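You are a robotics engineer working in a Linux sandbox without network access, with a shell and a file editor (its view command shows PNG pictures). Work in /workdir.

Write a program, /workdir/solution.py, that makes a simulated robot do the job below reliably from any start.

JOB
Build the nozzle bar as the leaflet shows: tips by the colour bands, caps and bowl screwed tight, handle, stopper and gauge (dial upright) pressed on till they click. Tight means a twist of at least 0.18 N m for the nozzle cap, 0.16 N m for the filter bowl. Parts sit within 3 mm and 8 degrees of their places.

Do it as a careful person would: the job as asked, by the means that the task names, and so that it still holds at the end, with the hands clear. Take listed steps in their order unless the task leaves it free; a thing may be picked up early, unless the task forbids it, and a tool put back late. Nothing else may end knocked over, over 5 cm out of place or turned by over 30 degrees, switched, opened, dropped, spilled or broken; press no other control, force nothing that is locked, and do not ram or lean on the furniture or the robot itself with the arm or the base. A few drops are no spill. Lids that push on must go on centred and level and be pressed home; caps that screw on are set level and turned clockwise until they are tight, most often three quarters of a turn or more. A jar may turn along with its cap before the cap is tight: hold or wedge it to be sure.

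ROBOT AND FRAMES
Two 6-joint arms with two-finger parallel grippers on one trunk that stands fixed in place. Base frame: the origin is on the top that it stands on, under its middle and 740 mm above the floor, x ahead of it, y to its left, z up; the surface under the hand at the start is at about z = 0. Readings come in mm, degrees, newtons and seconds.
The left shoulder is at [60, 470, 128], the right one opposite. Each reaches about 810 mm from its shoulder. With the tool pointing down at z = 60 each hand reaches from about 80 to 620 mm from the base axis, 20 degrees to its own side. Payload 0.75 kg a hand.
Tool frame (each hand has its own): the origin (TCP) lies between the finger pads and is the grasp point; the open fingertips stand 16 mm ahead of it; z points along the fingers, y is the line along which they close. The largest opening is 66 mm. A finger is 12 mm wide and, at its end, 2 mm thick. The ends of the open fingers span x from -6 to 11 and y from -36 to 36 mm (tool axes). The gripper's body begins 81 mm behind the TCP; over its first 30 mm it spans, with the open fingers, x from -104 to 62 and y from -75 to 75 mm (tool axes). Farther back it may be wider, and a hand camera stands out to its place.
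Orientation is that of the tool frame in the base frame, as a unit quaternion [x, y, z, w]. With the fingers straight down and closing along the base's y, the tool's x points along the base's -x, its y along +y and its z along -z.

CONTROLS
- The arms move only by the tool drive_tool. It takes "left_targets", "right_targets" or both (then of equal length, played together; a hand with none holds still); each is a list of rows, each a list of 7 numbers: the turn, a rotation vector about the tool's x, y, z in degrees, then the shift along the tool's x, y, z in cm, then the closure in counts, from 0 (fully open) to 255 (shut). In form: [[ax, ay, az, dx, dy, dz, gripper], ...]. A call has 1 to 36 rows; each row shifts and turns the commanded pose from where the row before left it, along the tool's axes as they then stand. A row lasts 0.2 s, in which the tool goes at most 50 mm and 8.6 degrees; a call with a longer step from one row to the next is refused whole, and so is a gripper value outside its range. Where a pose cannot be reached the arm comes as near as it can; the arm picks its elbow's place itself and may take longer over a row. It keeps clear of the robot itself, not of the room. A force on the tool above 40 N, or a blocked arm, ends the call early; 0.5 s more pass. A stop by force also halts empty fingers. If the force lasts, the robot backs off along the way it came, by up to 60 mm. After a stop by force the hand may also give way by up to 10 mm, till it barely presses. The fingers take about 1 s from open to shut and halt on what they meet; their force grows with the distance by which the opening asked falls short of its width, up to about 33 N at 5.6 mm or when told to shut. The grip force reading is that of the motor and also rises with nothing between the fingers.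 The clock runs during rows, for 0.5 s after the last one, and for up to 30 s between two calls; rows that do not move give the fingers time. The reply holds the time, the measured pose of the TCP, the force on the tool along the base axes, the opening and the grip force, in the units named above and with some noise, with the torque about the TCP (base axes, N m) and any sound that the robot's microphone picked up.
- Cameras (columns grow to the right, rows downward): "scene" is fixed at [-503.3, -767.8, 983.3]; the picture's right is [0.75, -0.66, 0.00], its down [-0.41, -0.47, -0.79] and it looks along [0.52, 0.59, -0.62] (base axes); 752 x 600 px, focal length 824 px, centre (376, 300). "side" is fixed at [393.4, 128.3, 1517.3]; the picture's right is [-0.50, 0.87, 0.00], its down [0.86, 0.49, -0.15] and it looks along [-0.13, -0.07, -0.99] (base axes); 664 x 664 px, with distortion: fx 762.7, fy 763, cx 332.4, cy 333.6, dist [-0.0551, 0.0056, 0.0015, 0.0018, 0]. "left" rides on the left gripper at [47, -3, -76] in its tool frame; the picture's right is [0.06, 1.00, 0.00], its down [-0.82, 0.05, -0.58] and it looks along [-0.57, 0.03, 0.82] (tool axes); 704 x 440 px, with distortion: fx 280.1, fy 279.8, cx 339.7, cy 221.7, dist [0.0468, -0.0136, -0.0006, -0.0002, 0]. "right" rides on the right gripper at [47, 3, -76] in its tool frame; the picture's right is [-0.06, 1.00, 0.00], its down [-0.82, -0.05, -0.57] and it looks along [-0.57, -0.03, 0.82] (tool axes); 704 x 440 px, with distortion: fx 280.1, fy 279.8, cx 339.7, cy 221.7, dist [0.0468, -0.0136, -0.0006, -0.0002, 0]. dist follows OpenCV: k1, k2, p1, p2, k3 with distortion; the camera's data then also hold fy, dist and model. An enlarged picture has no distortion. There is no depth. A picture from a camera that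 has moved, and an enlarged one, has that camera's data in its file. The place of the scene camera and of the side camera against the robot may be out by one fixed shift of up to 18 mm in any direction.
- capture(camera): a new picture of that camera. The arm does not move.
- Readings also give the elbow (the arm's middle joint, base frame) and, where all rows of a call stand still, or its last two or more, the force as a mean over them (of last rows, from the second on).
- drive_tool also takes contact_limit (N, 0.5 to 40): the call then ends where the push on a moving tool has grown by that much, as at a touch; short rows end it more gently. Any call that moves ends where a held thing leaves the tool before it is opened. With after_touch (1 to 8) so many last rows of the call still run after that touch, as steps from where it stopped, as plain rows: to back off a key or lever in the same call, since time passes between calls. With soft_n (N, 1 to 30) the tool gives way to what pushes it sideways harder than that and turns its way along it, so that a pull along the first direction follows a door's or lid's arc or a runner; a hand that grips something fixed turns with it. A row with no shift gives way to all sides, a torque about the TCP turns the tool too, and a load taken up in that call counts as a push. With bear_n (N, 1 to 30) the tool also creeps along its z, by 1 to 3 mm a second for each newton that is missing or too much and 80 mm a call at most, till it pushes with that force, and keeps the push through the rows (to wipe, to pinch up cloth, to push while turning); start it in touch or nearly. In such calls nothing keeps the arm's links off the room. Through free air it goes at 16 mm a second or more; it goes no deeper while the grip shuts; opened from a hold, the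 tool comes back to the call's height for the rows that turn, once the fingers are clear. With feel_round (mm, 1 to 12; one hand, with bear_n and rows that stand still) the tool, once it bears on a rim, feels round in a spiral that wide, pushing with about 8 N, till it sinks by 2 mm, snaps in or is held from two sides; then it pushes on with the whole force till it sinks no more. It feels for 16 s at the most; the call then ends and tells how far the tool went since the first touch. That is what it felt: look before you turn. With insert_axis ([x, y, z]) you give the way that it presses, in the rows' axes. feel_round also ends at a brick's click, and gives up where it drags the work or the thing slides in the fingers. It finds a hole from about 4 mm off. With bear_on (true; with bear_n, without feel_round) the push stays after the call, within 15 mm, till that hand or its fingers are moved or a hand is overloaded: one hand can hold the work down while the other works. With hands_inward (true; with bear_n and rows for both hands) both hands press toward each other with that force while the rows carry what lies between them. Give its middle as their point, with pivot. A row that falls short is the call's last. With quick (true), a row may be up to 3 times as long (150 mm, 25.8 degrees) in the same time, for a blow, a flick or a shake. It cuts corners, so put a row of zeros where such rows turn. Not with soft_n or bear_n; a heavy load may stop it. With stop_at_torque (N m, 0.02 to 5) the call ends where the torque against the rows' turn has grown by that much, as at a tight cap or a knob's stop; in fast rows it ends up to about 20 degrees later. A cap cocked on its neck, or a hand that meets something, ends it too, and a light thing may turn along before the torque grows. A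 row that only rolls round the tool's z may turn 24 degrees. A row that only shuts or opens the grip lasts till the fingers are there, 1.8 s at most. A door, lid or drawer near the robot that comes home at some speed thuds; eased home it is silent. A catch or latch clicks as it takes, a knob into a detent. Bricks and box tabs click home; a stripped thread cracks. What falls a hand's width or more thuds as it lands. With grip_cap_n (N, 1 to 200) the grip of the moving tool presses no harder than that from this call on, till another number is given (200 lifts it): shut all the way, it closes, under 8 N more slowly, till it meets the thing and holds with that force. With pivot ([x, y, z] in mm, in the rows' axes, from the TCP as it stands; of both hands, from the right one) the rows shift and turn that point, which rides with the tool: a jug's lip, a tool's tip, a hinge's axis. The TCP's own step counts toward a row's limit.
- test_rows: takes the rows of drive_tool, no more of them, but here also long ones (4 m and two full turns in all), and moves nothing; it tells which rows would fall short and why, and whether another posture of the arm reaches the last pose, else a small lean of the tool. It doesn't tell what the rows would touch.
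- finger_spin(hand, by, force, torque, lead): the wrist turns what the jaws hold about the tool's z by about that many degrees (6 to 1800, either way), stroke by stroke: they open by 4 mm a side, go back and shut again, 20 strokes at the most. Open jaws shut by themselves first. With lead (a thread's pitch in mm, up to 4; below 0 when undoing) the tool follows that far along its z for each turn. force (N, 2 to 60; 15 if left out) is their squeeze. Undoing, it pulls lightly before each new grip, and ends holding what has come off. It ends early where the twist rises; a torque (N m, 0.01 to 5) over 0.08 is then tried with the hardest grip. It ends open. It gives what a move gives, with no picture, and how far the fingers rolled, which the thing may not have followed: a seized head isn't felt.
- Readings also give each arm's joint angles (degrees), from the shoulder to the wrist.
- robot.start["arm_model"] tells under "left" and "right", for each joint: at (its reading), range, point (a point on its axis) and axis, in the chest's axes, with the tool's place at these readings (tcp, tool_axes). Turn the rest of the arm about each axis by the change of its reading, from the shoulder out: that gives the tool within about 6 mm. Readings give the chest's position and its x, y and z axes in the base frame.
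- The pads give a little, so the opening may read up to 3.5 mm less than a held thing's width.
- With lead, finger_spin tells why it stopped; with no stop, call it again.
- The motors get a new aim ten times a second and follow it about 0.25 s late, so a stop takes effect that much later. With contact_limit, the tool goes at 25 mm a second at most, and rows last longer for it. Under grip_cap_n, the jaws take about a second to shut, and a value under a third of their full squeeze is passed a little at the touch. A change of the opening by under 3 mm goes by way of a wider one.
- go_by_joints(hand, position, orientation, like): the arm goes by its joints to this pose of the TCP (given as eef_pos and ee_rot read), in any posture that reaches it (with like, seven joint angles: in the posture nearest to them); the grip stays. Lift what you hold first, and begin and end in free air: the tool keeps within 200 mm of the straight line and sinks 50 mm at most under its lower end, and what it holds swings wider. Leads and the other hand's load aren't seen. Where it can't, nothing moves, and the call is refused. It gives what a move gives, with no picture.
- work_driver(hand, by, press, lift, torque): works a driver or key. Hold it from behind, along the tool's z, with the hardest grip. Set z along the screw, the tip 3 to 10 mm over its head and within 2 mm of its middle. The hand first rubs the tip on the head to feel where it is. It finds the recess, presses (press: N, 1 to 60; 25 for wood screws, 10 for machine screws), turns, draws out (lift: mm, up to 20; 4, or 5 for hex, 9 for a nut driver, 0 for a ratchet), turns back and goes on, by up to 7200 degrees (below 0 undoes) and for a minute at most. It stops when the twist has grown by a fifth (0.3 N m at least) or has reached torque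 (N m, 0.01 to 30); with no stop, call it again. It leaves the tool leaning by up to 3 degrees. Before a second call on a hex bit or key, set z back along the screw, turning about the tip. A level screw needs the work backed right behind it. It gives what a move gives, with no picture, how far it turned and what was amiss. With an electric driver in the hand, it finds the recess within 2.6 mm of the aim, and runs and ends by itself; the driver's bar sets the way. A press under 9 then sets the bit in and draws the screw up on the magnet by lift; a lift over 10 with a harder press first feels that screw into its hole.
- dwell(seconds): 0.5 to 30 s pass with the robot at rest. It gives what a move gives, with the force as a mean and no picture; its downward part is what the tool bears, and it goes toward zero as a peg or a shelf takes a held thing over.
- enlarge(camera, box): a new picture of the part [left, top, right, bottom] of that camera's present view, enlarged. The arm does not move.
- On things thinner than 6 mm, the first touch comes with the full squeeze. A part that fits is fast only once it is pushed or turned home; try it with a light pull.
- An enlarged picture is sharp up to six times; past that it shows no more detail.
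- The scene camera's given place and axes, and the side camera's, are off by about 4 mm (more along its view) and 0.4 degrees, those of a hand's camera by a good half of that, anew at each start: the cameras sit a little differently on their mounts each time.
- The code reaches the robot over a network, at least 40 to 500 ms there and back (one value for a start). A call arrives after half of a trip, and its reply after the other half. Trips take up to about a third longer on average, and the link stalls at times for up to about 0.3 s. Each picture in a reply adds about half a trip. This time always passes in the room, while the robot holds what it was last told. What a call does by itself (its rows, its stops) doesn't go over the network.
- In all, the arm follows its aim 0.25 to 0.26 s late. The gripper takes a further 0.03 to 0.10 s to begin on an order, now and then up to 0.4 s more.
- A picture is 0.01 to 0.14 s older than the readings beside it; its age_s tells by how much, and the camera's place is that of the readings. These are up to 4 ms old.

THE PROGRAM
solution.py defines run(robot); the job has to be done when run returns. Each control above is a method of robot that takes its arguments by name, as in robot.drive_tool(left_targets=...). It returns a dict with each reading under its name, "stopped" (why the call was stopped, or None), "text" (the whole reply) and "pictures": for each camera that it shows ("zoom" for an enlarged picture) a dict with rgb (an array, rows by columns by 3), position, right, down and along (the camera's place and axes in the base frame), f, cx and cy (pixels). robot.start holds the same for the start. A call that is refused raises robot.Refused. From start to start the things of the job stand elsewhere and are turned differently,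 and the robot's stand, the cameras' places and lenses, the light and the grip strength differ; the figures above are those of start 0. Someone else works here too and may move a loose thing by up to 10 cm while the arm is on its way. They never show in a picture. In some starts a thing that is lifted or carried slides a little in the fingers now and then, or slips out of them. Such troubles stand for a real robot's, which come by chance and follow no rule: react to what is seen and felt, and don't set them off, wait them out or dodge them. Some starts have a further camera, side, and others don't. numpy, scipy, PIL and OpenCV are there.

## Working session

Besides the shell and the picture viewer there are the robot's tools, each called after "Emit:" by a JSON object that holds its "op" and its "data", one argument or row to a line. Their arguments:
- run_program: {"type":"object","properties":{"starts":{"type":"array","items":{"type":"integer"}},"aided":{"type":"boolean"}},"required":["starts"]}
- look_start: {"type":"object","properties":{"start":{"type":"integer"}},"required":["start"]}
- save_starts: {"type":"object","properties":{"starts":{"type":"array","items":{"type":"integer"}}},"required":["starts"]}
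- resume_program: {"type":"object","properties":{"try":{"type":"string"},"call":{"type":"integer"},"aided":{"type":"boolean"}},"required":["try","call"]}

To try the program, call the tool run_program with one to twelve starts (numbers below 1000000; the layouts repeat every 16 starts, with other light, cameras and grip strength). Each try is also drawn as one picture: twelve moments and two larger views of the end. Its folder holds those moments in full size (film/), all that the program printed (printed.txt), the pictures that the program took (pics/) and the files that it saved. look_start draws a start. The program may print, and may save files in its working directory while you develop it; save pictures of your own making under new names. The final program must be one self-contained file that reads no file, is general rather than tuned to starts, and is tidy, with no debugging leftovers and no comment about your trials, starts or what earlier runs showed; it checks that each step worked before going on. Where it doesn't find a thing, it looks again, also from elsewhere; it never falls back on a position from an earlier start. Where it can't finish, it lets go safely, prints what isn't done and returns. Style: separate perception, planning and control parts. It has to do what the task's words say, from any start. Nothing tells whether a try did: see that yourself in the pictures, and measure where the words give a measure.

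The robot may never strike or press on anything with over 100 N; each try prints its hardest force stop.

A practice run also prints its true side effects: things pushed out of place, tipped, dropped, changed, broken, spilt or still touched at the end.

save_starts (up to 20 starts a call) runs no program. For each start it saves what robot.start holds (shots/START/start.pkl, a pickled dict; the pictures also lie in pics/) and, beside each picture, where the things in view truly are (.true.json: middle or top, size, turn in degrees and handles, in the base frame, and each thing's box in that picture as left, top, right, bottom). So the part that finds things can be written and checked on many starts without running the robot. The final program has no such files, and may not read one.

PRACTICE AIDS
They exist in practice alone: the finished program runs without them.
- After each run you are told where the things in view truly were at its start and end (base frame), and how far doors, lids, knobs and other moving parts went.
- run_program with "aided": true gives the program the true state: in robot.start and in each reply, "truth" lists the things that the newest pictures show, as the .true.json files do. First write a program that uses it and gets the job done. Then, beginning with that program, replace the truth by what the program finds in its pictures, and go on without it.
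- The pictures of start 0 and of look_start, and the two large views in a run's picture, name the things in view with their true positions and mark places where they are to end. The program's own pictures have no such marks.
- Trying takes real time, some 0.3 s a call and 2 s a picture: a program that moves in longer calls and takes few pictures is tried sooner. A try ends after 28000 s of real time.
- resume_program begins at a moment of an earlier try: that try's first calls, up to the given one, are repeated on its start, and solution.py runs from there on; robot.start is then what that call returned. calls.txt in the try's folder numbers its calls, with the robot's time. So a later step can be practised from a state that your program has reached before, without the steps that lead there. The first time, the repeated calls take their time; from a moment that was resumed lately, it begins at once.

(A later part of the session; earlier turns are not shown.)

Emit:
{"op": "run_program", "data": {
  "starts": [9]
}}

```text
start 9: the program ran to its end; ended at 37 s after 44 calls; force stops 0; side effects: none; picture: runs/004_start9/film.png
truly, at the start (base frame, mm): strainer middle [308.0, 232.0, 16.0], turned 56.0 degrees; strainer middle [249.0, 422.0, 16.0], turned -112.0 degrees; strainer middle [123.0, -13.0, 16.0], turned 161.0 degrees; strainer middle [172.0, 11.0, 16.0], turned -101.0 degrees; blue nozzle tip middle [192.0, 234.0, 13.0], turned 73.0 degrees; blue nozzle tip middle [311.0, -57.0, 13.0], turned -25.0 degrees; yellow nozzle tip middle [245.0, 205.0, 25.0], turned -90.0 degrees; yellow nozzle tip middle [280.0, -8.0, 13.0], turned -123.0 degrees; filter screen middle [204.0, 510.0, 29.0], turned -174.0 degrees; nozzle cap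 middle [135.0, 344.0, 12.0], turned 21.0 degrees; nozzle cap middle [195.0, 429.0, 12.0], turned -12.0 degrees; nozzle cap middle [294.0, -227.0, 12.0], turned -50.0 degrees; nozzle cap middle [174.0, -198.0, 12.0], turned 82.0 degrees; filter bowl middle [460.0, 456.0, 30.0], turned -69.0 degrees; valve handle middle [431.0, -249.0, 8.0], turned 149.0 degrees; pressure gauge middle [205.0, 104.0, 15.0], turned -132.0 degrees
truly, at the end (base frame, mm): strainer middle [308.0, 232.0, 16.0], turned 56.0 degrees; strainer middle [249.0, 422.0, 16.0], turned -112.0 degrees; strainer middle [123.0, -13.0, 16.0], turned 161.0 degrees; strainer middle [172.0, 11.0, 16.0], turned -101.0 degrees; blue nozzle tip middle [192.0, 234.0, 13.0], turned 73.0 degrees; blue nozzle tip middle [311.0, -57.0, 13.0], turned -25.0 degrees; yellow nozzle tip middle [245.0, 205.0, 25.0], turned -90.0 degrees; yellow nozzle tip middle [280.0, -8.0, 13.0], turned -123.0 degrees; filter screen middle [204.0, 510.0, 29.0], turned -174.0 degrees; nozzle cap middle [135.0, 344.0, 12.0], turned 21.0 degrees; nozzle cap middle [195.0, 429.0, 12.0], turned -12.0 degrees; nozzle cap middle [294.0, -227.0, 12.0], turned -50.0 degrees; nozzle cap middle [174.0, -198.0, 12.0], turned 82.0 degrees; filter bowl middle [460.0, 456.0, 30.0], turned -69.0 degrees; valve handle middle [431.0, -249.0, 8.0], turned 149.0 degrees; pressure gauge middle [205.0, 104.0, 15.0], turned -132.0 degrees
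.9, 3.9, 2.5] []
real 0.33 t 26.1 cmd [ 380. -100.  198.] read [380.9, -97.9, 188.0] [1.38 0.23 0.23] F [2.6, 4.9, 1.9] []
real 0.33 t 26.9 cmd [ 380. -100.  197.] read [381.3, -97.7, 187.4] [1.26 0.11 0.23] F [2.9, 4.5, 2.0] []
real 0.32 t 27.7 cmd [ 380. -100.  196.] read [381.3, -97.6, 187.4] [1.26 0.11 0.23] F [2.3, 4.0, 1.1] []
real 0.58 t 28.5 cmd [ 380. -100.  195.] read [381.7, -97.3, 186.3] [1.26 0.11 0.23] F [4.0, 3.4, 1.2] []
real 0.33 t 29.3 cmd [ 380. -100.  194.] read [381.8, -97.2, 186.1] [1.26 0.   0.23] F [3.3, 4.9, 1.5] []
real 0.33 t 30.1 cmd [ 380. -100.  195.] read [381.7, -97.3, 186.1] [1.26 0.   0.23] F [2.8, 3.4, 1.0] []
real 0.32 t 30.9 cmd [ 380. -100.  196.] read [381.6, -97.3, 186.1] [1.26 0.11 0.23] F [2.0, 2.4, 0.9] []
real 0.33 t 31.7 cmd [ 380. -100.  197.] read [380.6, -98.6, 186.3] [1.49 0.34 0.23] F [0.4, 0.6, -0.4] []
real 0.32 t 32.5 cmd [ 380. -100.  198.] read [380.6, -98.7, 186.5] [1.49 0.34 0.23] F [0.8, 0.1, -0.5] []
real 0.33 t 33.3 cmd [ 380. -100.  199.] read [380.2, -99.3, 187.2] [1.72 0.34 0.23] F [-1.4, -1.8, -1.4] []
real 0.58 t 34.1 cmd [ 380. -100.  200.] read [380.2, -99.2, 187.4] [1.72 0.34 0.23] F [-0.1, -0.5, -1.4] []
0.7355556488037109 taken dict_keys(['stopped', 'text', 'taken', 'pictures'])
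0.6570281982421875 3.54 times; it has an f, cx and cy of its own
0.9021308422088623 time_s: 37.0
left_eef_pos: [386.3, 436.3, 300.6]
left_ee_rot: [-0.001, 1.0, 0.001, -0.009]
left_contact_force: [-0.3, -0.3, -0.7]
left_mean force: [-0.03, -0.09, -0.04]
left_wrist_torque: [0.03, -0.04, -0.04]
left_opening: 66.1
left_grasp_force: 0.0
left_joint angles: [5.9, -3.8, 0.0, 80.5, 0.0, 104.3, 5.9]
left_elbow: [98.9, 466.3, 431.2]
right_eef_pos: [379.8, -99.1, 188.0]
right_ee_rot: [0.002, 1.0, -0.014, -0.003]
right_contact_force: [-0.2, 1.1, -0.9]
right_mean force: [0.15, 0.18, -0.98]
right_wrist_torque: [0.02, 0.01, 0.02]
right_opening: 66.1
right_grasp_force: 0.0
right_joint angles: [49.5, 28.6, 0.0, 56.6, -0.7, 96.2, 49.6]
right_elbow: [187.1, -321.0, 362.9]
chest position: [0.1, -0.0, 128.0]
chest axes: [[1.0, 0.0, 0.0], [0.0, 1.0, 0.0], [0.0, 0.0, 1.0]]
0.12604975700378418 {'stopped': None, 'text': 'right hand would fall short: row 1 (row 1: the arm is stretched; short by 427.0 mm and 0.0 degrees; no clear posture reaches the last pose from here)', 'right hand would fall short': 'row 1 (row 1: the arm is stretched; short by 427.0 mm and 0.0 degrees; no clear posture reaches the last pose from here)', 'pictures': {}}
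```

```bash
cd /workdir; head -75 runs/004_start9/printed.txt | cut -c1-400; ls runs/004_start9/pics
```

```text
/workdir/runs/004_start9 True 2
real 0.98 t 2.6 cmd [ 380. -100.  200.] read [377.7, -100.3, 195.7] [ 0.92  0.   -0.11] F [-3.3, -3.4, -1.8] []
time_s: 2.6
left_eef_pos: [386.1, 436.2, 300.3]
left_ee_rot: [0.0, 1.0, 0.001, -0.01]
left_contact_force: [-0.2, 0.9, -0.1]
left_wrist_torque: [0.06, 0.0, 0.02]
left_opening: 66.1
left_grasp_force: 0.1
left_joint angles: [6.0, -3.8, 0.0, 80.6, 0.0, 104.3, 5.9]
left_elbow: [98.9, 466.3, 431.2]
right_eef_pos: [377.7, -100.3, 195.7]
right_ee_rot: [-0.001, 1.0, -0.008, 0.0]
right_contact_force: [-3.3, -3.4, -1.8]
right_wrist_torque: [0.0, -0.01, 0.05]
right_opening: 66.1
right_grasp_force: 0.0
right_joint angles: [49.6, 27.5, 0.0, 57.0, -0.6, 96.2, 49.4]
right_elbow: [183.9, -324.0, 367.2]
right joints allow a turn about the tool's z of: [120.0, -220.0]
chest position: [0.1, -0.0, 128.0]
chest axes: [[1.0, 0.0, 0.0], [0.0, 1.0, 0.0], [0.0, 0.0, 1.0]]
dict_keys(['stopped', 'text', 'time_s', 'left_eef_pos', 'left_ee_rot', 'left_contact_force', 'left_wrist_torque', 'left_opening', 'left_grasp_force', 'left_joint angles', 'left_elbow', 'right_eef_pos', 'right_ee_rot', 'right_contact_force', 'right_wrist_torque', 'right_opening', 'right_grasp_force', 'right_joint angles', 'right_elbow', "right joints allow a turn about the tool's z of", 'chest posi
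real 0.30 t 3.4 cmd [ 380. -100.  200.] read [377.9, -100.3, 196.7] [ 1.03 -0.11  0.  ] F [-2.8, -3.7, -1.6] []
real 0.30 t 4.2 cmd [ 380. -100.  200.] read [377.9, -100.2, 196.7] [ 0.92 -0.11  0.  ] F [-2.9, -4.5, -2.3] []
real 0.31 t 5.0 cmd [ 380. -100.  200.] read [378.1, -100.0, 196.3] [ 1.03 -0.11  0.  ] F [-3.6, -4.4, -1.5] []
real 0.32 t 5.8 cmd [ 381. -100.  200.] read [379.1, -98.9, 195.6] [ 1.03 -0.11  0.  ] F [-3.6, -3.3, -1.4] []
real 0.90 t 6.6 cmd [ 382. -100.  200.] read [379.3, -98.8, 195.9] [ 1.03 -0.11  0.  ] F [-3.1, -4.3, -3.1] []
real 0.32 t 7.4 cmd [ 383. -100.  200.] read [379.4, -98.7, 195.5] [1.03 0.   0.  ] F [-3.2, -4.7, -1.5] []
real 0.32 t 8.2 cmd [ 384. -100.  200.] read [380.5, -97.9, 195.7] [ 1.03 -0.11  0.  ] F [-3.2, -3.9, -2.0] []
real 0.34 t 9.1 cmd [ 385. -100.  200.] read [381.2, -97.5, 196.2] [ 1.03 -0.11  0.11] F [-4.5, -3.2, -1.8] []
real 0.31 t 9.9 cmd [ 386. -100.  200.] read [382.9, -98.2, 196.3] [ 1.03 -0.11  0.11] F [-4.3, -3.2, -1.7] []
real 0.32 t 10.7 cmd [ 385. -100.  200.] read [383.2, -98.0, 196.3] [ 0.92 -0.23  0.11] F [-1.8, -1.3, -0.2] []
real 0.32 t 11.5 cmd [ 384. -100.  200.] read [383.4, -97.7, 196.3] [ 0.8  -0.23  0.11] F [-0.2, 0.6, -0.3] []
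real 0.57 t 12.3 cmd [ 383. -100.  200.] read [383.2, -97.8, 194.3] [ 0.92 -0.23  0.11] F [2.5, 1.8, 1.5] []
real 0.33 t 13.1 cmd [ 382. -100.  200.] read [383.1, -98.0, 193.9] [ 1.03 -0.11  0.11] F [2.3, 2.6, 1.8] []
real 0.32 t 13.9 cmd [ 381. -100.  200.] read [383.0, -98.0, 193.2] [ 1.03 -0.11  0.11] F [3.1, 2.2, 1.3] []
real 0.33 t 14.7 cmd [ 380. -100.  200.] read [382.7, -98.5, 190.5] [1.26 0.11 0.11] F [3.4, 3.8, 1.5] []
real 0.31 t 15.5 cmd [380. -99. 200.] read [382.4, -98.8, 190.5] [1.26 0.23 0.11] F [1.2, -0.2, -0.7] []
real 0.32 t 16.3 cmd [380. -98. 200.] read [382.4, -98.8, 190.6] [1.26 0.23 0.11] F [0.4, 0.5, -0.5] []
real 0.31 t 17.1 cmd [380. -97. 200.] read [381.9, -99.3, 191.5] [1.38 0.23 0.23] F [-1.3, -2.4, -1.4] []
real 0.58 t 17.9 cmd [380. -96. 200.] read [382.2, -98.8, 193.3] [1.15 0.11 0.23] F [-2.3, -3.0, -1.5] []
real 0.36 t 18.8 cmd [380. -95. 200.] read [381.6, -97.8, 194.3] [1.15 0.   0.23] F [-3.2, -4.7, -2.6] []
real 0.32 t 19.6 cmd [380. -94. 200.] read [381.6, -97.2, 196.5] [ 1.03 -0.11  0.23] F [-2.9, -4.4, -2.9] []
real 0.37 t 20.5 cmd [380. -95. 200.] read [381.6, -97.1, 196.6] [ 1.03 -0.11  0.23] F [-1.8, -3.4, -0.9] []
real 0.31 t 21.3 cmd [380. -96. 200.] read [381.8, -96.7, 196.6] [ 0.92 -0.23  0.23] F [0.1, -2.2, -0.4] []
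real 0.33 t 22.1 cmd [380. -97. 200.] read [381.9, -96.5, 196.4] [ 0.92 -0.23  0.23] F [1.7, 0.5, 0.7] []
real 0.59 t 22.9 cmd [380. -98. 200.] read [381.8, -96.8, 194.2] [ 1.03 -0.11  0.23] F [2.7, 3.1, 1.0] []
real 0.32 t 23.7 cmd [380. -99. 200.] read [381.2, -97.5, 191.5] [1.26 0.11 0.23] F [2.6, 3.9, 1.7] []
real 0.32 t 24.5 cmd [ 380. -100.  200.] read [381.2, -97.5, 191.3] [1.26 0.11 0.23] F [2.3, 3.7, 2.0] []
real 0.32 t 25.3 cmd [ 380. -100.  199.] read [381.3, -97.7, 190.2] [1.26 0.11 0.23] F [2.9, 3.9, 2.5] []
real 0.33 t 26.1 cmd [ 380. -100.  198.] read [380.9, -97.9, 188.0] [1.38 0.23 0.23] F [2.6, 4.9, 1.9] []
real 0.33 t 26.9 cmd [ 380. -100.  197.] read [381.3, -97.7, 187.4] [1.26 0.11 0.23] F [2.9, 4.5, 2.0] []
real 0.32 t 27.7 cmd [ 380. -100.  196.] read [381.3, -97.6, 187.4] [1.26 0.11 0.23] F [2.3, 4.0, 1.1] []
real 0.58 t 28.5 cmd [ 380. -100.  195.] read [381.7, -97.3, 186.3] [1.26 0.11 0.23] F [4.0, 3.4, 1.2] []
real 0.33 t 29.3 cmd [ 380. -100.  194.] read [381.8, -97.2, 186.1] [1.26 0.   0.23] F [3.3, 4.9, 1.5] []
real 0.33 t 30.1 cmd [ 380. -100.  195.] read [381.7, -97.3, 186.1] [1.26 0.   0.23] F [2.8, 3.4, 1.0] []
real 0.32 t 30.9 cmd [ 380. -100.  196.] read [381.6, -97.3, 186.1] [1.26 0.11 0.23] F [2.0, 2.4, 0.9] []
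real 0.33 t 31.7 cmd [ 380. -100.  197.] read [380.6, -98.6, 186.3] [1.49 0.34 0.23] F [0.4, 0.6, -0.4] []
real 0.32 t 32.5 cmd [ 380. -100.  198.] read [380.6, -98.7, 186.5] [1.49 0.34 0.23] F [0.8, 0.1, -0.5] []
real 0.33 t 33.3 cmd [ 380. -100.  199.] read [380.2, -99.3, 187.2] [1.72 0.34 0.23] F [-1.4, -1.8, -1.4] []
real 0.58 t 34.1 cmd [ 380. -100.  200.] read [380.2, -99.2, 187.4] [1.72 0.34 0.23] F [-0.1, -0.5, -1.4] []
0.7355556488037109 taken dict_keys(['stopped', 'text', 'taken', 'pictures'])
0.6570281982421875 3.54 times; it has an f, cx and cy of its own
0.9021308422088623 time_s: 37.0
left_eef_pos: [386.3, 436.3, 300.6]
left_ee_rot: [-0.001, 1.0, 0.001, -0.009]
left_contact_force: [-0.3, -0.3, -0.7]
left_mean force: [-0.03, -0.09, -0.04]
left_wrist_torque: [0.03, -0.04, -0.04]
left_opening: 66.1
left_grasp_force: 0.0
left_joint angles: [5.9, -3.8, 0.0, 80.5, 0.0, 104.3, 5.9]
left_elbow: [98.9, 466.3, 431.2]
right_eef_pos: [379.8, -99.1, 188.0]
000_left.json
000_left.png
000_right.json
000_right.png
000_scene.json
000_scene.png
000_side.json
000_side.png
047_right.json
047_right.png
048_zoom.json
048_zoom.png
```

```bash
mkdir -p /workdir/dev; cd /workdir; cat > dev/kin.py <<'E'
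import numpy as np
from scipy.spatial.transform import Rotation as Rot
L1,L2,L3,OFF=305.85,300.0,199.75,np.radians(11.227)
def rx(a): c,s=np.cos(a),np.sin(a); return np.array([[1,0,0],[0,c,-s],[0,s,c]])
def ry(a): c,s=np.cos(a),np.sin(a); return np.array([[c,0,s],[0,1,0],[-s,0,c]])
def rz(a): c,s=np.cos(a),np.sin(a); return np.array([[c,-s,0],[s,c,0],[0,0,1]])
DOWN=np.diag([-1.,1,-1])
def sg(h): return 1 if h=='right' else -1
def fk(h,q):
    s=sg(h); sh=np.array([60,-470.*s,128]); A=rz(s*q[0])
    e=sh+A@ry(q[1]+OFF)@[0,0,L1]; B=A@ry(q[1]+q[2]); w=e+B@[0,0,L2]
    R=B@rz(s*q[3])@ry(q[4])@rz(s*q[5])
    return w+R[:,2]*L3,R
def ik(h,p,R,near=None):
    s=sg(h); sh=np.array([60,-470.*s,128]); d=p-R[:,2]*L3-sh
    a=np.arctan2(d[1],d[0]); r=np.hypot(d[0],d[1]); D=np.linalg.norm(d)
    up=np.arctan2(r,d[2])-np.arccos(np.clip((L1**2+D*D-L2**2)/(2*L1*D),-1,1))
    fore=np.arctan2(r-L1*np.sin(up),d[2]-L1*np.cos(up))
    M=(rz(a)@ry(fore)).T@R
    q4=np.arctan2(M[1,2],M[0,2]); q5=np.arccos(M[2,2]); q6=np.arctan2(M[2,1],-M[2,0])
    return np.array([s*a,up-OFF,fore-up+OFF,s*q4,q5,s*q6])
def jac(h,q):
    p,R=fk(h,q); J=np.zeros((6,6))
    for i in range(6):
        d=np.zeros(6); d[i]=1e-5; p2,R2=fk(h,q+d)
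        J[:3,i]=(p2-p)/1e-5; J[3:,i]=Rot.from_matrix(R2@R.T).as_rotvec()/1e-5
    return J
def pose(r,h): return np.array(r[h+'_eef_pos'],float),Rot.from_quat(r[h+'_ee_rot']).as_matrix()
def joints(r,h): return np.radians(np.array(r[h+'_joint angles'])[[0,1,3,4,5,6]])
class Simple:
    def __init__(s,robot,h):
        s.robot,s.h=robot,h; s.p,s.R=pose(robot.start,h); s.g=0
    def rows(s,p1,R1,step=40,n=None,g=None):
        if g is not None: s.g=g
        p1=np.array(p1,float); rv=Rot.from_matrix(s.R.T@R1).as_rotvec()
        n=n or int(max(1,np.ceil(np.linalg.norm(p1-s.p)/step),np.ceil(np.degrees(np.linalg.norm(rv))/8)))
        rows=[];d=(p1-s.p)/n
        for i in range(n):
            rows.append([float(x) for x in list(np.degrees(rv/n))+list(s.R.T@d/10)+[s.g]])
            s.R=s.R@Rot.from_rotvec(rv/n).as_matrix()
        s.p=p1
        return rows
    def hold(s,n): return [[0,0,0,0,0,0,s.g]]*n
    def send(s,rows,**kw): return s.robot.drive_tool(**{s.h+'_targets':rows},**kw)
    def go(s,p1,R1,step=40,hold=0,g=None,**kw): return s.send(s.rows(p1,R1,step,g=g)+s.hold(hold),**kw)
E
python3 -c "
import sys,pickle; sys.path.insert(0,'dev')
from kin import *
for i in range(0,16,3):
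    s=pickle.load(open(f'shots/{i}/start.pkl','rb'))
    for h in ('left','right'):
        m=s['arm_model'][h]; q=np.radians(np.array(m['at'])[[0,1,3,4,5,6]]); p,R=fk(h,q); p0,R0=pose(s,h)
        c=s['pictures'][h]; Rc=np.array([c['right'],c['down'],c['along']]).T
        print(i,h,(p-p0).round(2),np.degrees(Rot.from_matrix(R.T@R0).as_rotvec()).round(2),np.degrees(ik(h,p0,R0)-q).round(2),(R.T@(c['position']-p)).round(1),(R.T@Rc[:,2]).round(3),(R.T@Rc[:,0]).round(3),c['f'],c['cx'],c['cy'],c['rgb'].shape,c.get('dist'))
"
cat > solution.py <<'E'
import sys,pickle; sys.path.insert(0,'/workdir/dev')
from kin import *
def run(robot):
    log=[]
    def zoom(cam,P,half):
        c=robot.start['pictures'][cam]; d=np.array(P)-c['position']
        u=c['cx']+c['f']*(d@c['right'])/(d@c['along']); v=c['cy']+c['f']*(d@c['down'])/(d@c['along'])
        H,W=c['rgb'].shape[:2]; a=half*W/H
        r=robot.enlarge(camera=cam,box=[int(u-a),int(v-half),int(u+a),int(v+half)]); log.append((cam,None,r['pictures']['zoom']))
    for cam in ('scene','side'):
        zoom(cam,[330,100,30],230)
        for y in (320,190,60,-70): zoom(cam,[350,y,40],60)
    for h,ys in (('right',(-120,-50,30,100)),('left',(330,260,200,130))):
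        A=Simple(robot,h)
        A.go([330,ys[0],260],DOWN)
        for y in ys:
            for z,yaw,dx in ((190,0,0),(135,0,0),(135,sg(h)*50,-10)):
                r=A.go([372+dx,y,z],rz(np.radians(yaw))@DOWN,hold=2)
                log.append((h,r,robot.capture(camera=h)['pictures'][h]))
                if z==135 and yaw==0: log.append((h,r,robot.enlarge(camera=h,box=[240,30,440,155])['pictures']['zoom']))
        A.go([330,-sg(h)*350,280],DOWN)
    pickle.dump(log,open('log.pkl','wb'))
E
```

```text
0 left [-0.06 -0.18 -0.1 ] [-0.07 -0.   -0.05] [ 0.    0.02 -0.04 -0.05  0.07  0.04] [ 47.8  -3.  -75.2] [-0.575  0.035  0.817] [0.061 0.998 0.   ] 280.1 339.7 221.7 (440, 704, 3) [ 0.0468 -0.0136 -0.0006 -0.0002  0.    ]
0 right [-0.24  0.1   0.05] [ 0.04 -0.04  0.06] [-0.01  0.03 -0.04 -0.06  0.02  0.03] [ 48.4   2.8 -74.9] [-0.575 -0.035  0.817] [-0.061  0.998  0.   ] 280.1 339.7 221.7 (440, 704, 3) [ 0.0468 -0.0136 -0.0006 -0.0002  0.    ]
3 left [-0.06  0.12  0.05] [ 0.04 -0.01 -0.03] [-0.01 -0.    0.01  0.03 -0.04  0.03] [ 46.5  -3.3 -75.1] [-0.574  0.034  0.818] [0.06  0.998 0.001] 280.1 339.7 221.7 (440, 704, 3) [ 0.0468 -0.0136 -0.0006 -0.0002  0.    ]
3 right [-0.18 -0.01 -0.13] [ 0.01 -0.02  0.03] [-0.01  0.2  -0.41 -0.03  0.21  0.01] [ 46.1   1.3 -74.8] [-0.574 -0.036  0.818] [-0.061  0.998  0.001] 280.1 339.7 221.7 (440, 704, 3) [ 0.0468 -0.0136 -0.0006 -0.0002  0.    ]
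6 left [-0.2  -0.04 -0.11] [ 0.03 -0.06  0.04] [-0.01 -0.02  0.01 -0.03 -0.05 -0.05] [ 47.2  -2.3 -75.1] [-0.575  0.033  0.818] [0.06  0.998 0.001] 280.1 339.7 221.7 (440, 704, 3) [ 0.0468 -0.0136 -0.0006 -0.0002  0.    ]
6 right [-0.02 -0.12 -0.02] [-0.02 -0.02 -0.02] [ 0.01 -0.   -0.   -0.   -0.03 -0.01] [ 46.8   4.1 -74.9] [-0.575 -0.036  0.817] [-0.061  0.998  0.001] 280.1 339.7 221.7 (440, 704, 3) [ 0.0468 -0.0136 -0.0006 -0.0002  0.    ]
9 left [-0.06 -0.16 -0.17] [-0.06  0.04 -0.01] [ 0.01  0.05 -0.09 -0.06  0.08  0.  ] [ 47.7  -2.7 -75.1] [-0.574  0.034  0.818] [0.059 0.998 0.   ] 280.1 339.7 221.7 (440, 704, 3) [ 0.0468 -0.0136 -0.0006 -0.0002  0.    ]
9 right [-0.35  0.11 -0.06] [0.01 0.04 0.06] [-0.02  0.09 -0.11 -0.01  0.06  0.05] [ 48.4   3.3 -74.6] [-0.574 -0.036  0.818] [-0.062  0.998  0.   ] 280.1 339.7 221.7 (440, 704, 3) [ 0.0468 -0.0136 -0.0006 -0.0002  0.    ]
12 left [-0.05  0.23 -0.07] [-0.01 -0.06 -0.06] [ 0.04  0.02 -0.04 -0.05 -0.01  0.09] [ 46.3  -2.9 -75.2] [-0.573  0.033  0.819] [0.059 0.998 0.001] 280.1 339.7 221.7 (440, 704, 3) [ 0.0468 -0.0136 -0.0006 -0.0002  0.    ]
12 right [-0.05  0.13 -0.04] [ 0.01 -0.01  0.06] [-0.01 -0.03  0.04 -0.01 -0.01  0.05] [ 46.1   2.2 -75. ] [-0.573 -0.036  0.819] [-0.062  0.998  0.001] 280.1 339.7 221.7 (440, 704, 3) [ 0.0468 -0.0136 -0.0006 -0.0002  0.    ]
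15 left [-0.08  0.11 -0.07] [ 0.02 -0.08 -0.01] [ 0.03 -0.02  0.01 -0.05 -0.05  0.03] [ 47.2  -2.6 -75. ] [-0.574  0.035  0.818] [ 0.061  0.998 -0.   ] 280.1 339.7 221.7 (440, 704, 3) [ 0.0468 -0.0136 -0.0006 -0.0002  0.    ]
15 right [-0.19 -0.04 -0.08] [ 0.02  0.02 -0.03] [-0.02  0.06 -0.1   0.    0.07 -0.05] [ 47.5   3.6 -75.2] [-0.574 -0.035  0.818] [-0.061  0.998 -0.   ] 280.1 339.7 221.7 (440, 704, 3) [ 0.0468 -0.0136 -0.0006 -0.0002  0.    ]
```

Emit:
{"op": "run_program", "data": {
  "starts": [9]
}}

```text
start 9: the program ran to its end; ended at 61 s after 70 calls; force stops 0; side effects: none; picture: runs/005_start9/film.png
truly, at the start (base frame, mm): strainer middle [308.0, 232.0, 16.0], turned 56.0 degrees; strainer middle [249.0, 422.0, 16.0], turned -112.0 degrees; strainer middle [123.0, -13.0, 16.0], turned 161.0 degrees; strainer middle [172.0, 11.0, 16.0], turned -101.0 degrees; blue nozzle tip middle [192.0, 234.0, 13.0], turned 73.0 degrees; blue nozzle tip middle [311.0, -57.0, 13.0], turned -25.0 degrees; yellow nozzle tip middle [245.0, 205.0, 25.0], turned -90.0 degrees; yellow nozzle tip middle [280.0, -8.0, 13.0], turned -123.0 degrees; filter screen middle [204.0, 510.0, 29.0], turned -174.0 degrees; nozzle cap middle [135.0, 344.0, 12.0], turned 21.0 degrees; nozzle cap middle [195.0, 429.0, 12.0], turned -12.0 degrees; nozzle cap middle [294.0, -227.0, 12.0], turned -50.0 degrees; nozzle cap middle [174.0, -198.0, 12.0], turned 82.0 degrees; filter bowl middle [460.0, 456.0, 30.0], turned -69.0 degrees; valve handle middle [431.0, -249.0, 8.0], turned 149.0 degrees; pressure gauge middle [205.0, 104.0, 15.0], turned -132.0 degrees
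truly, at the end (base frame, mm): strainer middle [308.0, 232.0, 16.0], turned 56.0 degrees; strainer middle [249.0, 422.0, 16.0], turned -112.0 degrees; strainer middle [123.0, -13.0, 16.0], turned 161.0 degrees; strainer middle [172.0, 11.0, 16.0], turned -101.0 degrees; blue nozzle tip middle [192.0, 234.0, 13.0], turned 73.0 degrees; blue nozzle tip middle [311.0, -57.0, 13.0], turned -25.0 degrees; yellow nozzle tip middle [245.0, 205.0, 25.0], turned -90.0 degrees; yellow nozzle tip middle [280.0, -8.0, 13.0], turned -123.0 degrees; filter screen middle [204.0, 510.0, 29.0], turned -174.0 degrees; nozzle cap middle [135.0, 344.0, 12.0], turned 21.0 degrees; nozzle cap middle [195.0, 429.0, 12.0], turned -12.0 degrees; nozzle cap middle [294.0, -227.0, 12.0], turned -50.0 degrees; nozzle cap middle [174.0, -198.0, 12.0], turned 82.0 degrees; filter bowl middle [460.0, 456.0, 30.0], turned -69.0 degrees; valve handle middle [431.0, -249.0, 8.0], turned 149.0 degrees; pressure gauge middle [205.0, 104.0, 15.0], turned -132.0 degrees
```

```bash
cd /workdir; cat > dev/mont.py <<'E'
import cv2,numpy as np
def mont(ims,cols,path,size=None,labels=None):
    out=[]
    size=size or (ims[0].shape[1],ims[0].shape[0])
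    for k,im in enumerate(ims):
        s=min(size[0]/im.shape[1],size[1]/im.shape[0])
        a=cv2.resize(np.ascontiguousarray(im[:,:,::-1]),None,fx=s,fy=s,interpolation=cv2.INTER_AREA if s<1 else cv2.INTER_CUBIC)[:size[1],:size[0]]
        b=np.zeros((size[1],size[0],3),np.uint8); b[:a.shape[0],:a.shape[1]]=a
        if labels is not None: cv2.putText(b,str(labels[k]),(4,16),0,.5,(255,0,255),1,cv2.LINE_AA)
        out.append(b)
    while len(out)%cols: out.append(np.zeros_like(out[0]))
    cv2.imwrite(path,np.vstack([np.hstack(out[i:i+cols]) for i in range(0,len(out),cols)]))
E
python3 -c "
import sys,pickle; sys.path.insert(0,'dev')
from mont import *
L=pickle.load(open('runs/005_start9/log.pkl','rb'))
print(len(L))
k=[10,11,12,13,19,20,27,28,31,32]
mont([L[i][2]['rgb'] for i in k],2,'pics/a.png',labels=k)
"
```

```text
42
```

View /workdir/pics/a.png

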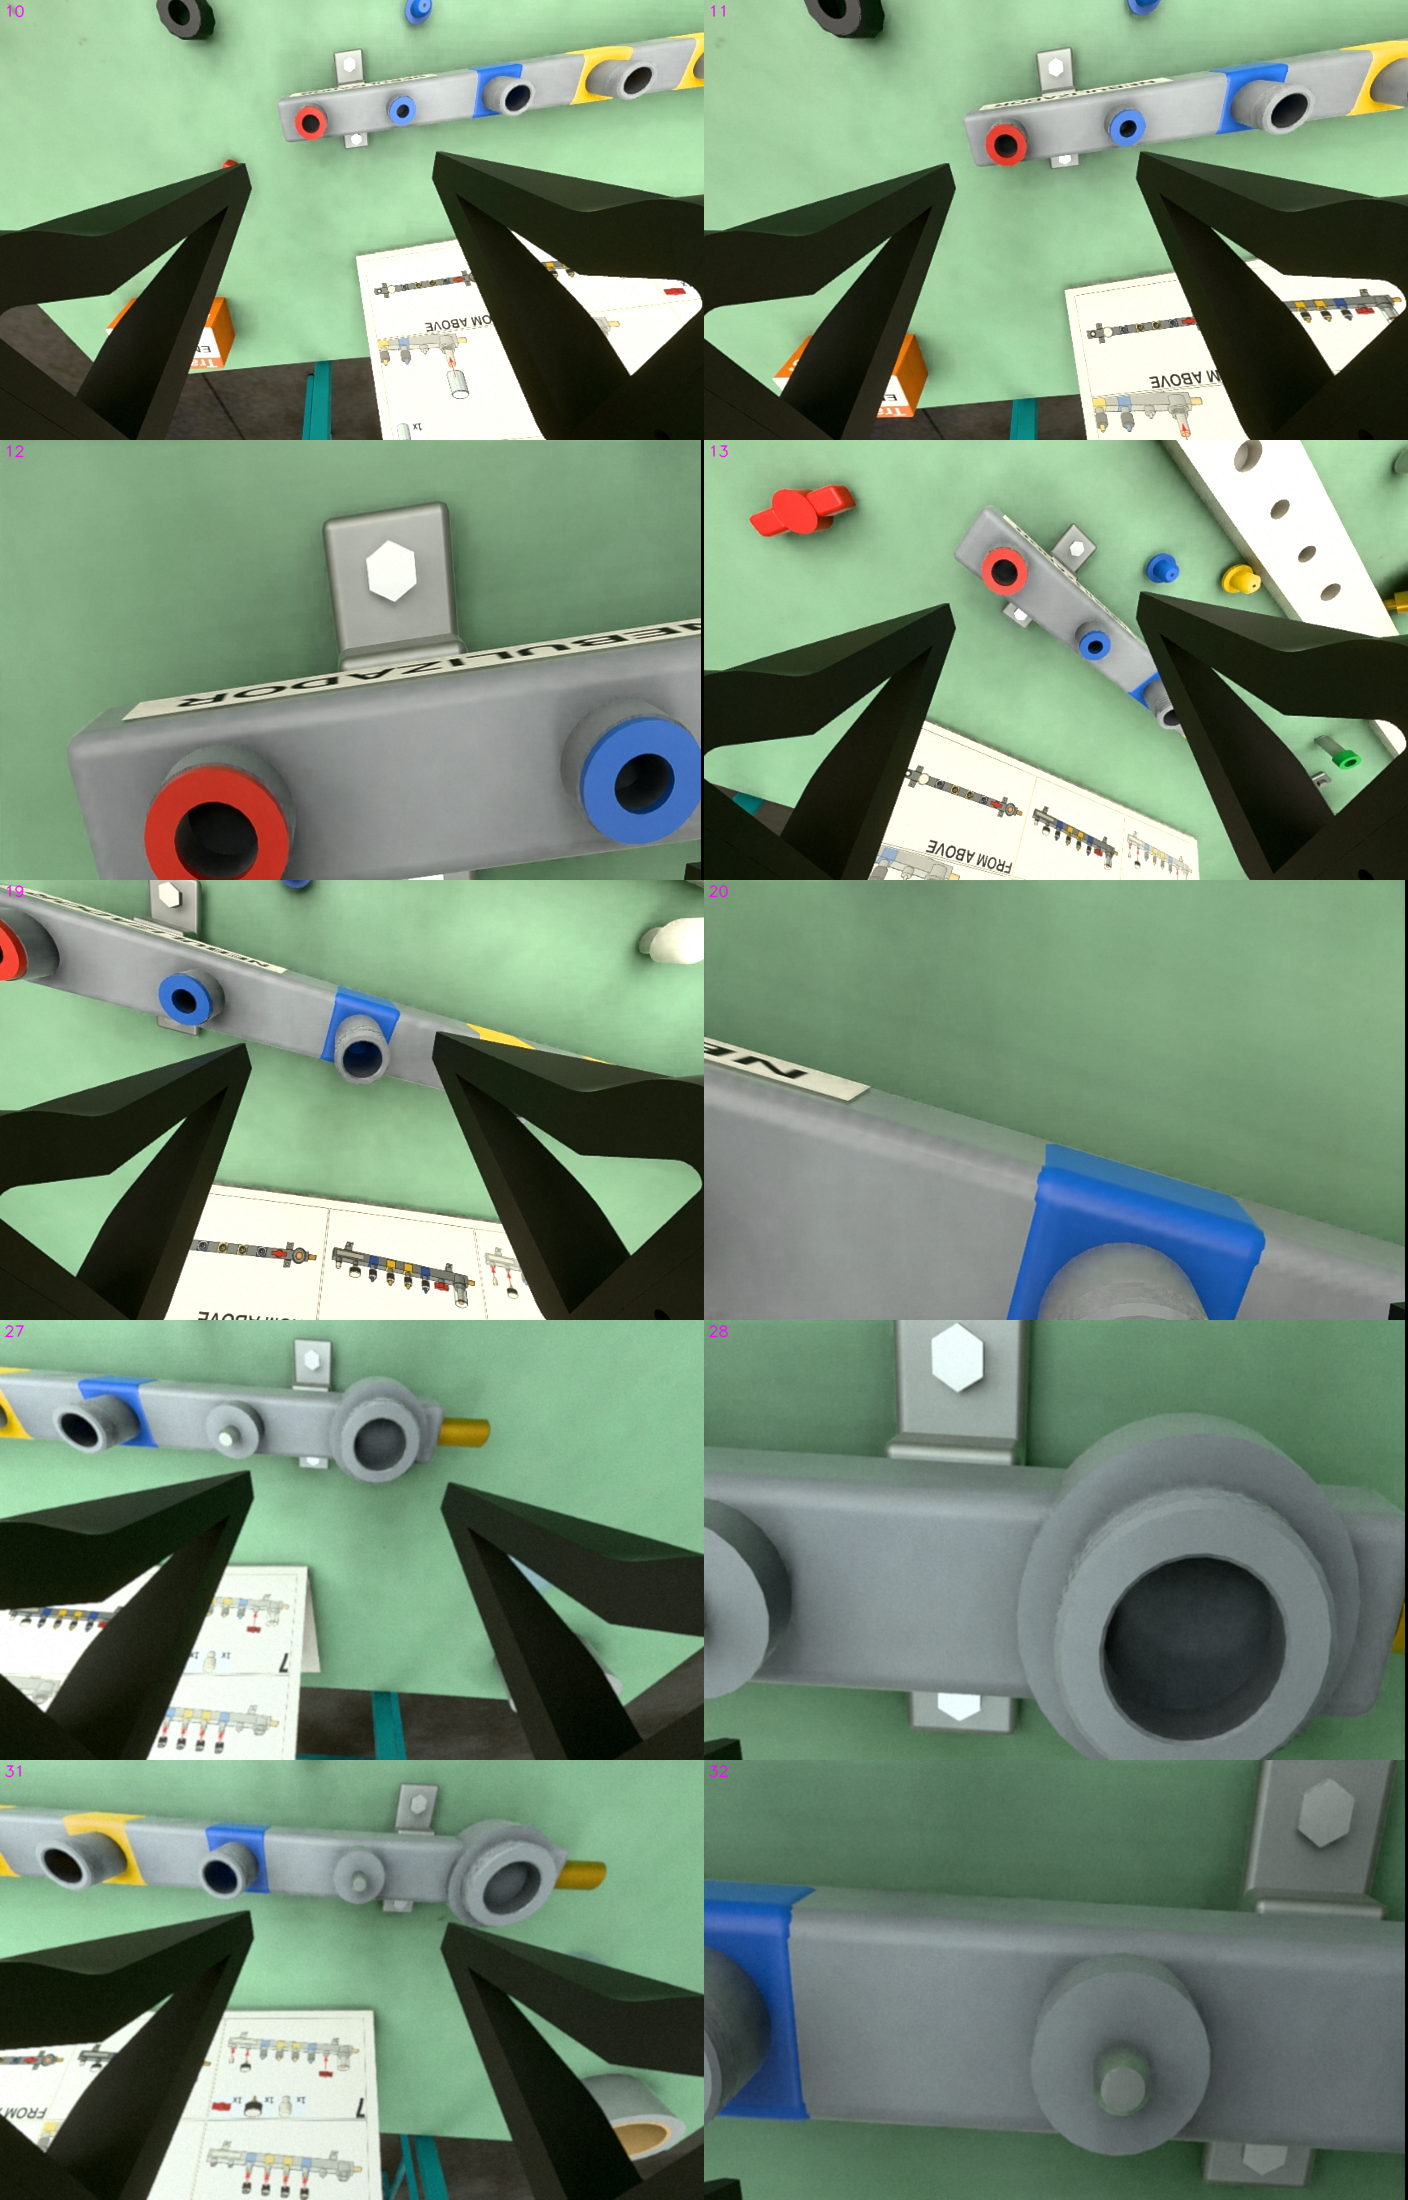

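```bash
cd /workdir; python3 -c "
import sys,pickle; sys.path.insert(0,'dev')
from mont import *
L=pickle.load(open('runs/005_start9/log.pkl','rb'))
k=[0,5]
mont([L[i][2]['rgb'] for i in k],2,'pics/a.png',size=(752,664),labels=k)
for i in range(10): print({a:b for a,b in L[i][2].items() if a in ('f','cx','cy')},L[i][2]['rgb'].shape)
"
```

```text
{'f': 926.3, 'cx': 366.2, 'cy': 302.6} (600, 752, 3)
{'f': 3553.7, 'cx': 671.0, 'cy': 720.0} (600, 752, 3)
{'f': 3539.6, 'cx': 453.2, 'cy': 514.1} (600, 752, 3)
{'f': 3553.7, 'cx': 216.0, 'cy': 285.0} (600, 752, 3)
{'f': 3539.6, 'cx': -49.8, 'cy': 36.1} (600, 752, 3)
{'f': 1055.1, 'cx': 393.1, 'cy': 388.9} (664, 664, 3)
{'f': 4056.0, 'cx': 1153.2, 'cy': 534.1} (664, 664, 3)
{'f': 4080.9, 'cx': 809.3, 'cy': 578.5} (664, 664, 3)
{'f': 4094.9, 'cx': 461.7, 'cy': 617.5} (664, 664, 3)
{'f': 4094.9, 'cx': 118.7, 'cy': 661.7} (664, 664, 3)
```

View /workdir/pics/a.png

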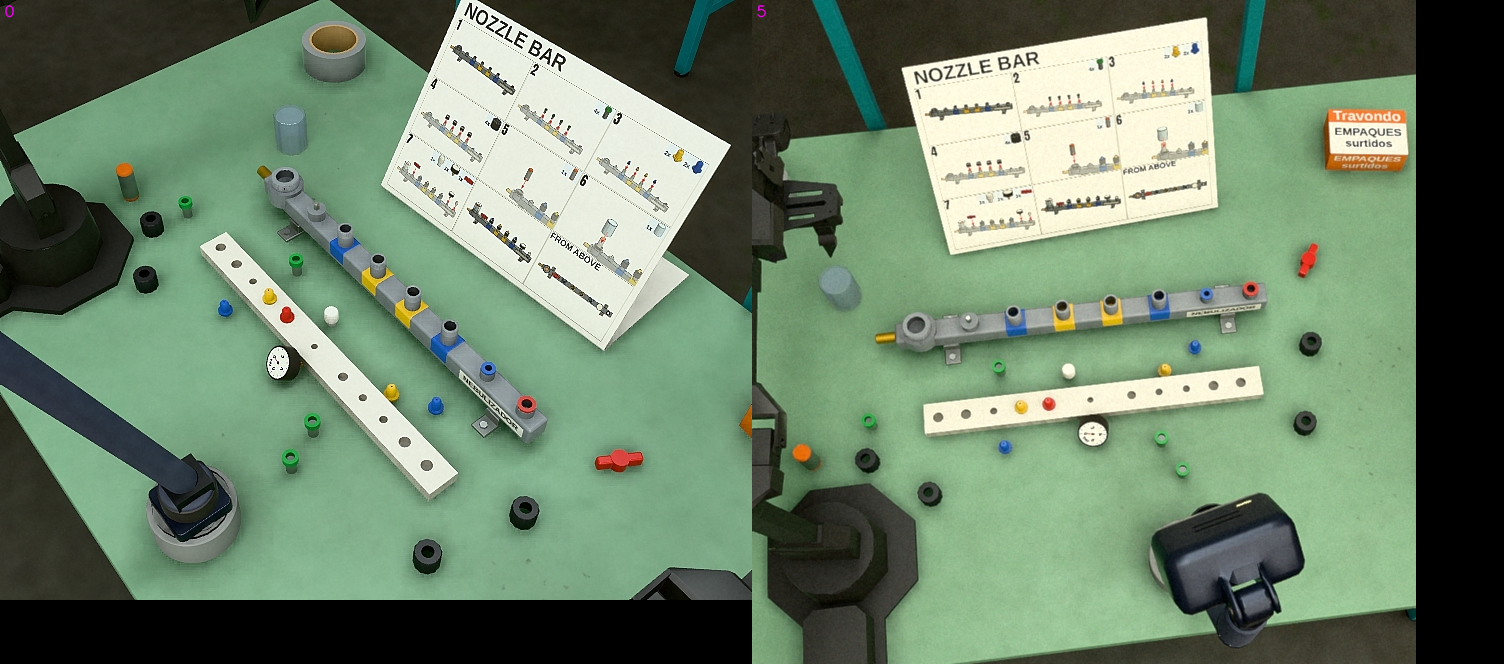

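```bash
cd /workdir; cat > dev/rough.py <<'E'
import pickle,cv2,numpy as np
np.set_printoptions(precision=1,suppress=True)
L=pickle.load(open('runs/005_start9/log.pkl','rb'))
K=[((204,510,58),(125,169),(49,453)),((195,429,24),(151,217),(113,459)),((135,344,24),(145,272),(177,492)),((294,-227,24),(525,504),(559,341)),((174,-198,24),(427,548),(554,420)),((249,422,32),(185,201),(117,419)),((308,232,32),(295,259),(247,365)),((172,11,32),(312,418),(409,436)),((123,-13,32),(290,454),(431,468)),((431,-249,16),(619,458),(557,259)),((460,456,60.5),(290,115),(84,280))]
Ps=[]
for j,i in enumerate((0,5)):
    c=L[i][2]; Km=np.array([[c['f'],0,c['cx']],[0,c['f'],c['cy']],[0,0,1]])
    R=np.array([c['right'],c['down'],c['along']]); rv=cv2.Rodrigues(R)[0]; t=-R@c['position']
    X=np.array([k[0] for k in K],float); u=np.array([k[1+j] for k in K],float)
    ok,rv,t=cv2.solvePnP(X,u,Km,None,rv,t.reshape(3,1).copy(),True)
    R2=cv2.Rodrigues(rv)[0]; print(-R2.T@t.ravel()-c['position'],(cv2.projectPoints(X,rv,t,Km,None)[0][:,0]-u).std())
    Ps.append(Km@np.c_[R2,t])
F={'filt':((285,175),(165,324)),'stem':((316,203),(216,316)),'n0':((345,228),(261,311)),'n1':((378,258),(310,305)),'n2':((413,291),(358,300)),'n3':((450,326),(407,294)),'blue':((488,368),(454,293)),'red':((527,404),(499,288)),
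'r0':((200,246),(172,432)),'r1':((225,233),(171,405)),'r2':((458,474),(507,366)),'r3':((429,491),(511,393)),'l0':((382,185),(198,254)),'l1':((603,349),(466,207)),'l2':((731,145),(455,17)),'bolt0':((289,233),(201,356)),'bolt1':((483,424),(477,325)),'stopper':((331,311),(317,368)),'redtip':((287,308),(297,401))}
P={}
for k,(a,b) in F.items():
    X=cv2.triangulatePoints(Ps[0],Ps[1],np.array(a,float),np.array(b,float)).ravel(); P[k]=X[:3]/X[3]
o=(P['n1']+P['n2'])/2; o[2]=0; d=P['filt']-P['red']; d[2]=0; d/=np.linalg.norm(d); R=np.array([[d[1],-d[0],0],d,[0,0,1]])
print(o,np.degrees(np.arctan2(-d[0],d[1])))
for k in P: print(k,P[k],R@(P[k]-o))
E
python3 dev/rough.py
```

```text
[-8.3 -9.7  9.7] 0.698741825926312
[-6.9 -1.2  9.2] 0.5934087669151175
[370.9  95.2   0. ] 0.3472520108761668
filt [368.9 338.2  75.1] [ -0.6 242.9  75.1]
stem [370.8 265.2  75.9] [  1.  169.9  75.9]
n0 [370.3 200.3  78.5] [  0.  105.1  78.5]
n1 [370.4 129.9  79.5] [-0.3 34.6 79.5]
n2 [371.4  60.6  76. ] [  0.3 -34.6  76. ]
n3 [371.8 -10.4  75.5] [   0.2 -105.7   75.5]
blue [371.9 -79.7  61.7] [  -0.  -175.    61.7]
red [ 371.8 -146.1   61.9] [  -0.6 -241.3   61.9]
r0 [225.4 347.5  15.3] [-143.9  253.1   15.3]
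r1 [266.6 346.7  15.8] [-102.8  252.1   15.8]
r2 [ 268.3 -146.3   11.5] [-104.1 -241.    11.5]
r3 [ 224.  -144.4   18.1] [-148.4 -238.7   18.1]
l0 [512.6 294.5   4.9] [142.9 198.4   4.9]
l1 [ 541.1 -126.1    8.2] [ 168.9 -222.4    8.2]
l2 [ 692.2 -116.1  267.7] [ 320.  -213.3  267.7]
bolt0 [343.9 300.7   3. ] [-25.7 205.6   3. ]
bolt1 [ 340.2 -112.9    7.9] [ -31.9 -208.     7.9]
stopper [293.1 131.   27.5] [-77.6  36.2  27.5]
redtip [244.3 163.9  37. ] [-126.2   69.4   37. ]
```

```bash
cd /workdir; cat > /tmp/f.py <<'E'
import sys,pickle; sys.path.insert(0,'dev')
from kin import *
from mont import *
for h in ('left','right'):
  ims=[]
  for i in range(16):
    s=pickle.load(open(f'shots/{i}/start.pkl','rb'))
    p,R=pose(s,h); c=s['pictures'][h]; g=c['rgb'].astype(np.float32).max(2); ims.append(c['rgb'])
    m=(g<70).astype(np.uint8); n,lab=cv2.connectedComponents(m)
    out=[]
    for seed,sgn in (((200,225),1),((480,225),-1)):
        yy,xx=np.nonzero((lab==lab[seed[1],seed[0]])&(np.arange(440)[:,None]<230)&(np.arange(440)[:,None]>130)&(np.abs(np.arange(704)-340)[None]<160)&((np.arange(704)[None]-340)*sgn<0))
        k=np.argmax(sgn*xx-yy*1.0); out.append((int(xx[k]),int(yy[k])))
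    print(h,i,out,(R.T@(c['position']-p)).round(1),s[h+'_opening'])
  cv2.imwrite(f'pics/{h}_max.png',cv2.resize((np.median(np.array(ims),0)/255)[:,:,::-1]**.45*255,None,fx=2,fy=2,interpolation=cv2.INTER_CUBIC))
E
python3 /tmp/f.py
```

```text
left 0 [(244, 165), (427, 161)] [ 47.8  -3.1 -75.1] 65.9
left 1 [(266, 159), (354, 163)] [ 46.6  -3.2 -75.1] 66.1
left 2 [(242, 158), (430, 170)] [ 46.6  -3.  -75.2] 66.1
left 3 [(245, 162), (436, 173)] [ 46.5  -3.2 -75.1] 66.0
left 4 [(242, 151), (440, 163)] [ 47.1  -2.1 -75. ] 65.9
left 5 [(251, 163), (437, 174)] [ 47.6  -2.3 -75.2] 66.1
left 6 [(249, 162), (431, 172)] [ 47.3  -2.4 -75. ] 66.1
left 7 [(241, 152), (446, 163)] [ 46.9  -3.4 -75.4] 65.9
left 8 [(248, 152), (443, 163)] [ 47.8  -2.4 -75. ] 66.0
left 9 [(248, 152), (449, 163)] [ 47.8  -2.8 -74.9] 66.1
left 10 [(237, 150), (439, 162)] [ 47.3  -3.6 -75.1] 65.9
left 11 [(231, 151), (436, 163)] [ 46.4  -2.1 -75. ] 66.0
left 12 [(244, 149), (435, 160)] [ 46.3  -2.6 -75.2] 66.0
left 13 [(248, 159), (440, 170)] [ 46.7  -2.2 -75. ] 65.9
left 14 [(240, 162), (432, 171)] [ 47.4  -3.1 -75.2] 66.0
left 15 [(247, 164), (423, 169)] [ 47.1  -2.5 -75. ] 66.1
right 0 [(246, 172), (440, 161)] [ 48.6   2.8 -75. ] 65.9
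right 1 [(242, 161), (341, 154)] [ 46.3   2.1 -75.3] 66.1
right 2 [(244, 174), (430, 163)] [ 45.9   2.5 -75.3] 66.1
right 3 [(243, 160), (433, 147)] [ 46.2   1.3 -74.7] 66.0
right 4 [(241, 169), (431, 158)] [ 47.4   3.9 -75.2] 65.9
right 5 [(229, 146), (436, 150)] [ 47.3   4.2 -74.9] 66.1
right 6 [(240, 159), (437, 148)] [ 46.8   4.1 -74.9] 66.1
right 7 [(239, 164), (440, 153)] [ 46.9   1.5 -75. ] 65.9
right 8 [(247, 171), (435, 160)] [ 47.8   3.9 -74.9] 66.0
right 9 [(244, 163), (437, 152)] [ 48.8   3.3 -74.6] 66.1
right 10 [(244, 164), (437, 153)] [ 48.2   1.6 -75. ] 65.9
right 11 [(241, 163), (438, 151)] [ 45.8   3.7 -75.2] 66.0
right 12 [(264, 189), (431, 157)] [ 46.2   2.3 -75. ] 66.0
right 13 [(245, 164), (435, 153)] [ 46.1   3.9 -74.9] 65.9
right 14 [(239, 157), (438, 144)] [ 48.6   2.6 -74.6] 66.0
right 15 [(250, 170), (437, 159)] [ 47.7   3.6 -75.1] 66.1[ WARN:0@0.469] global loadsave.cpp:1063 imwrite_ Unsupported depth image for selected encoder is fallbacked to CV_8U.
```

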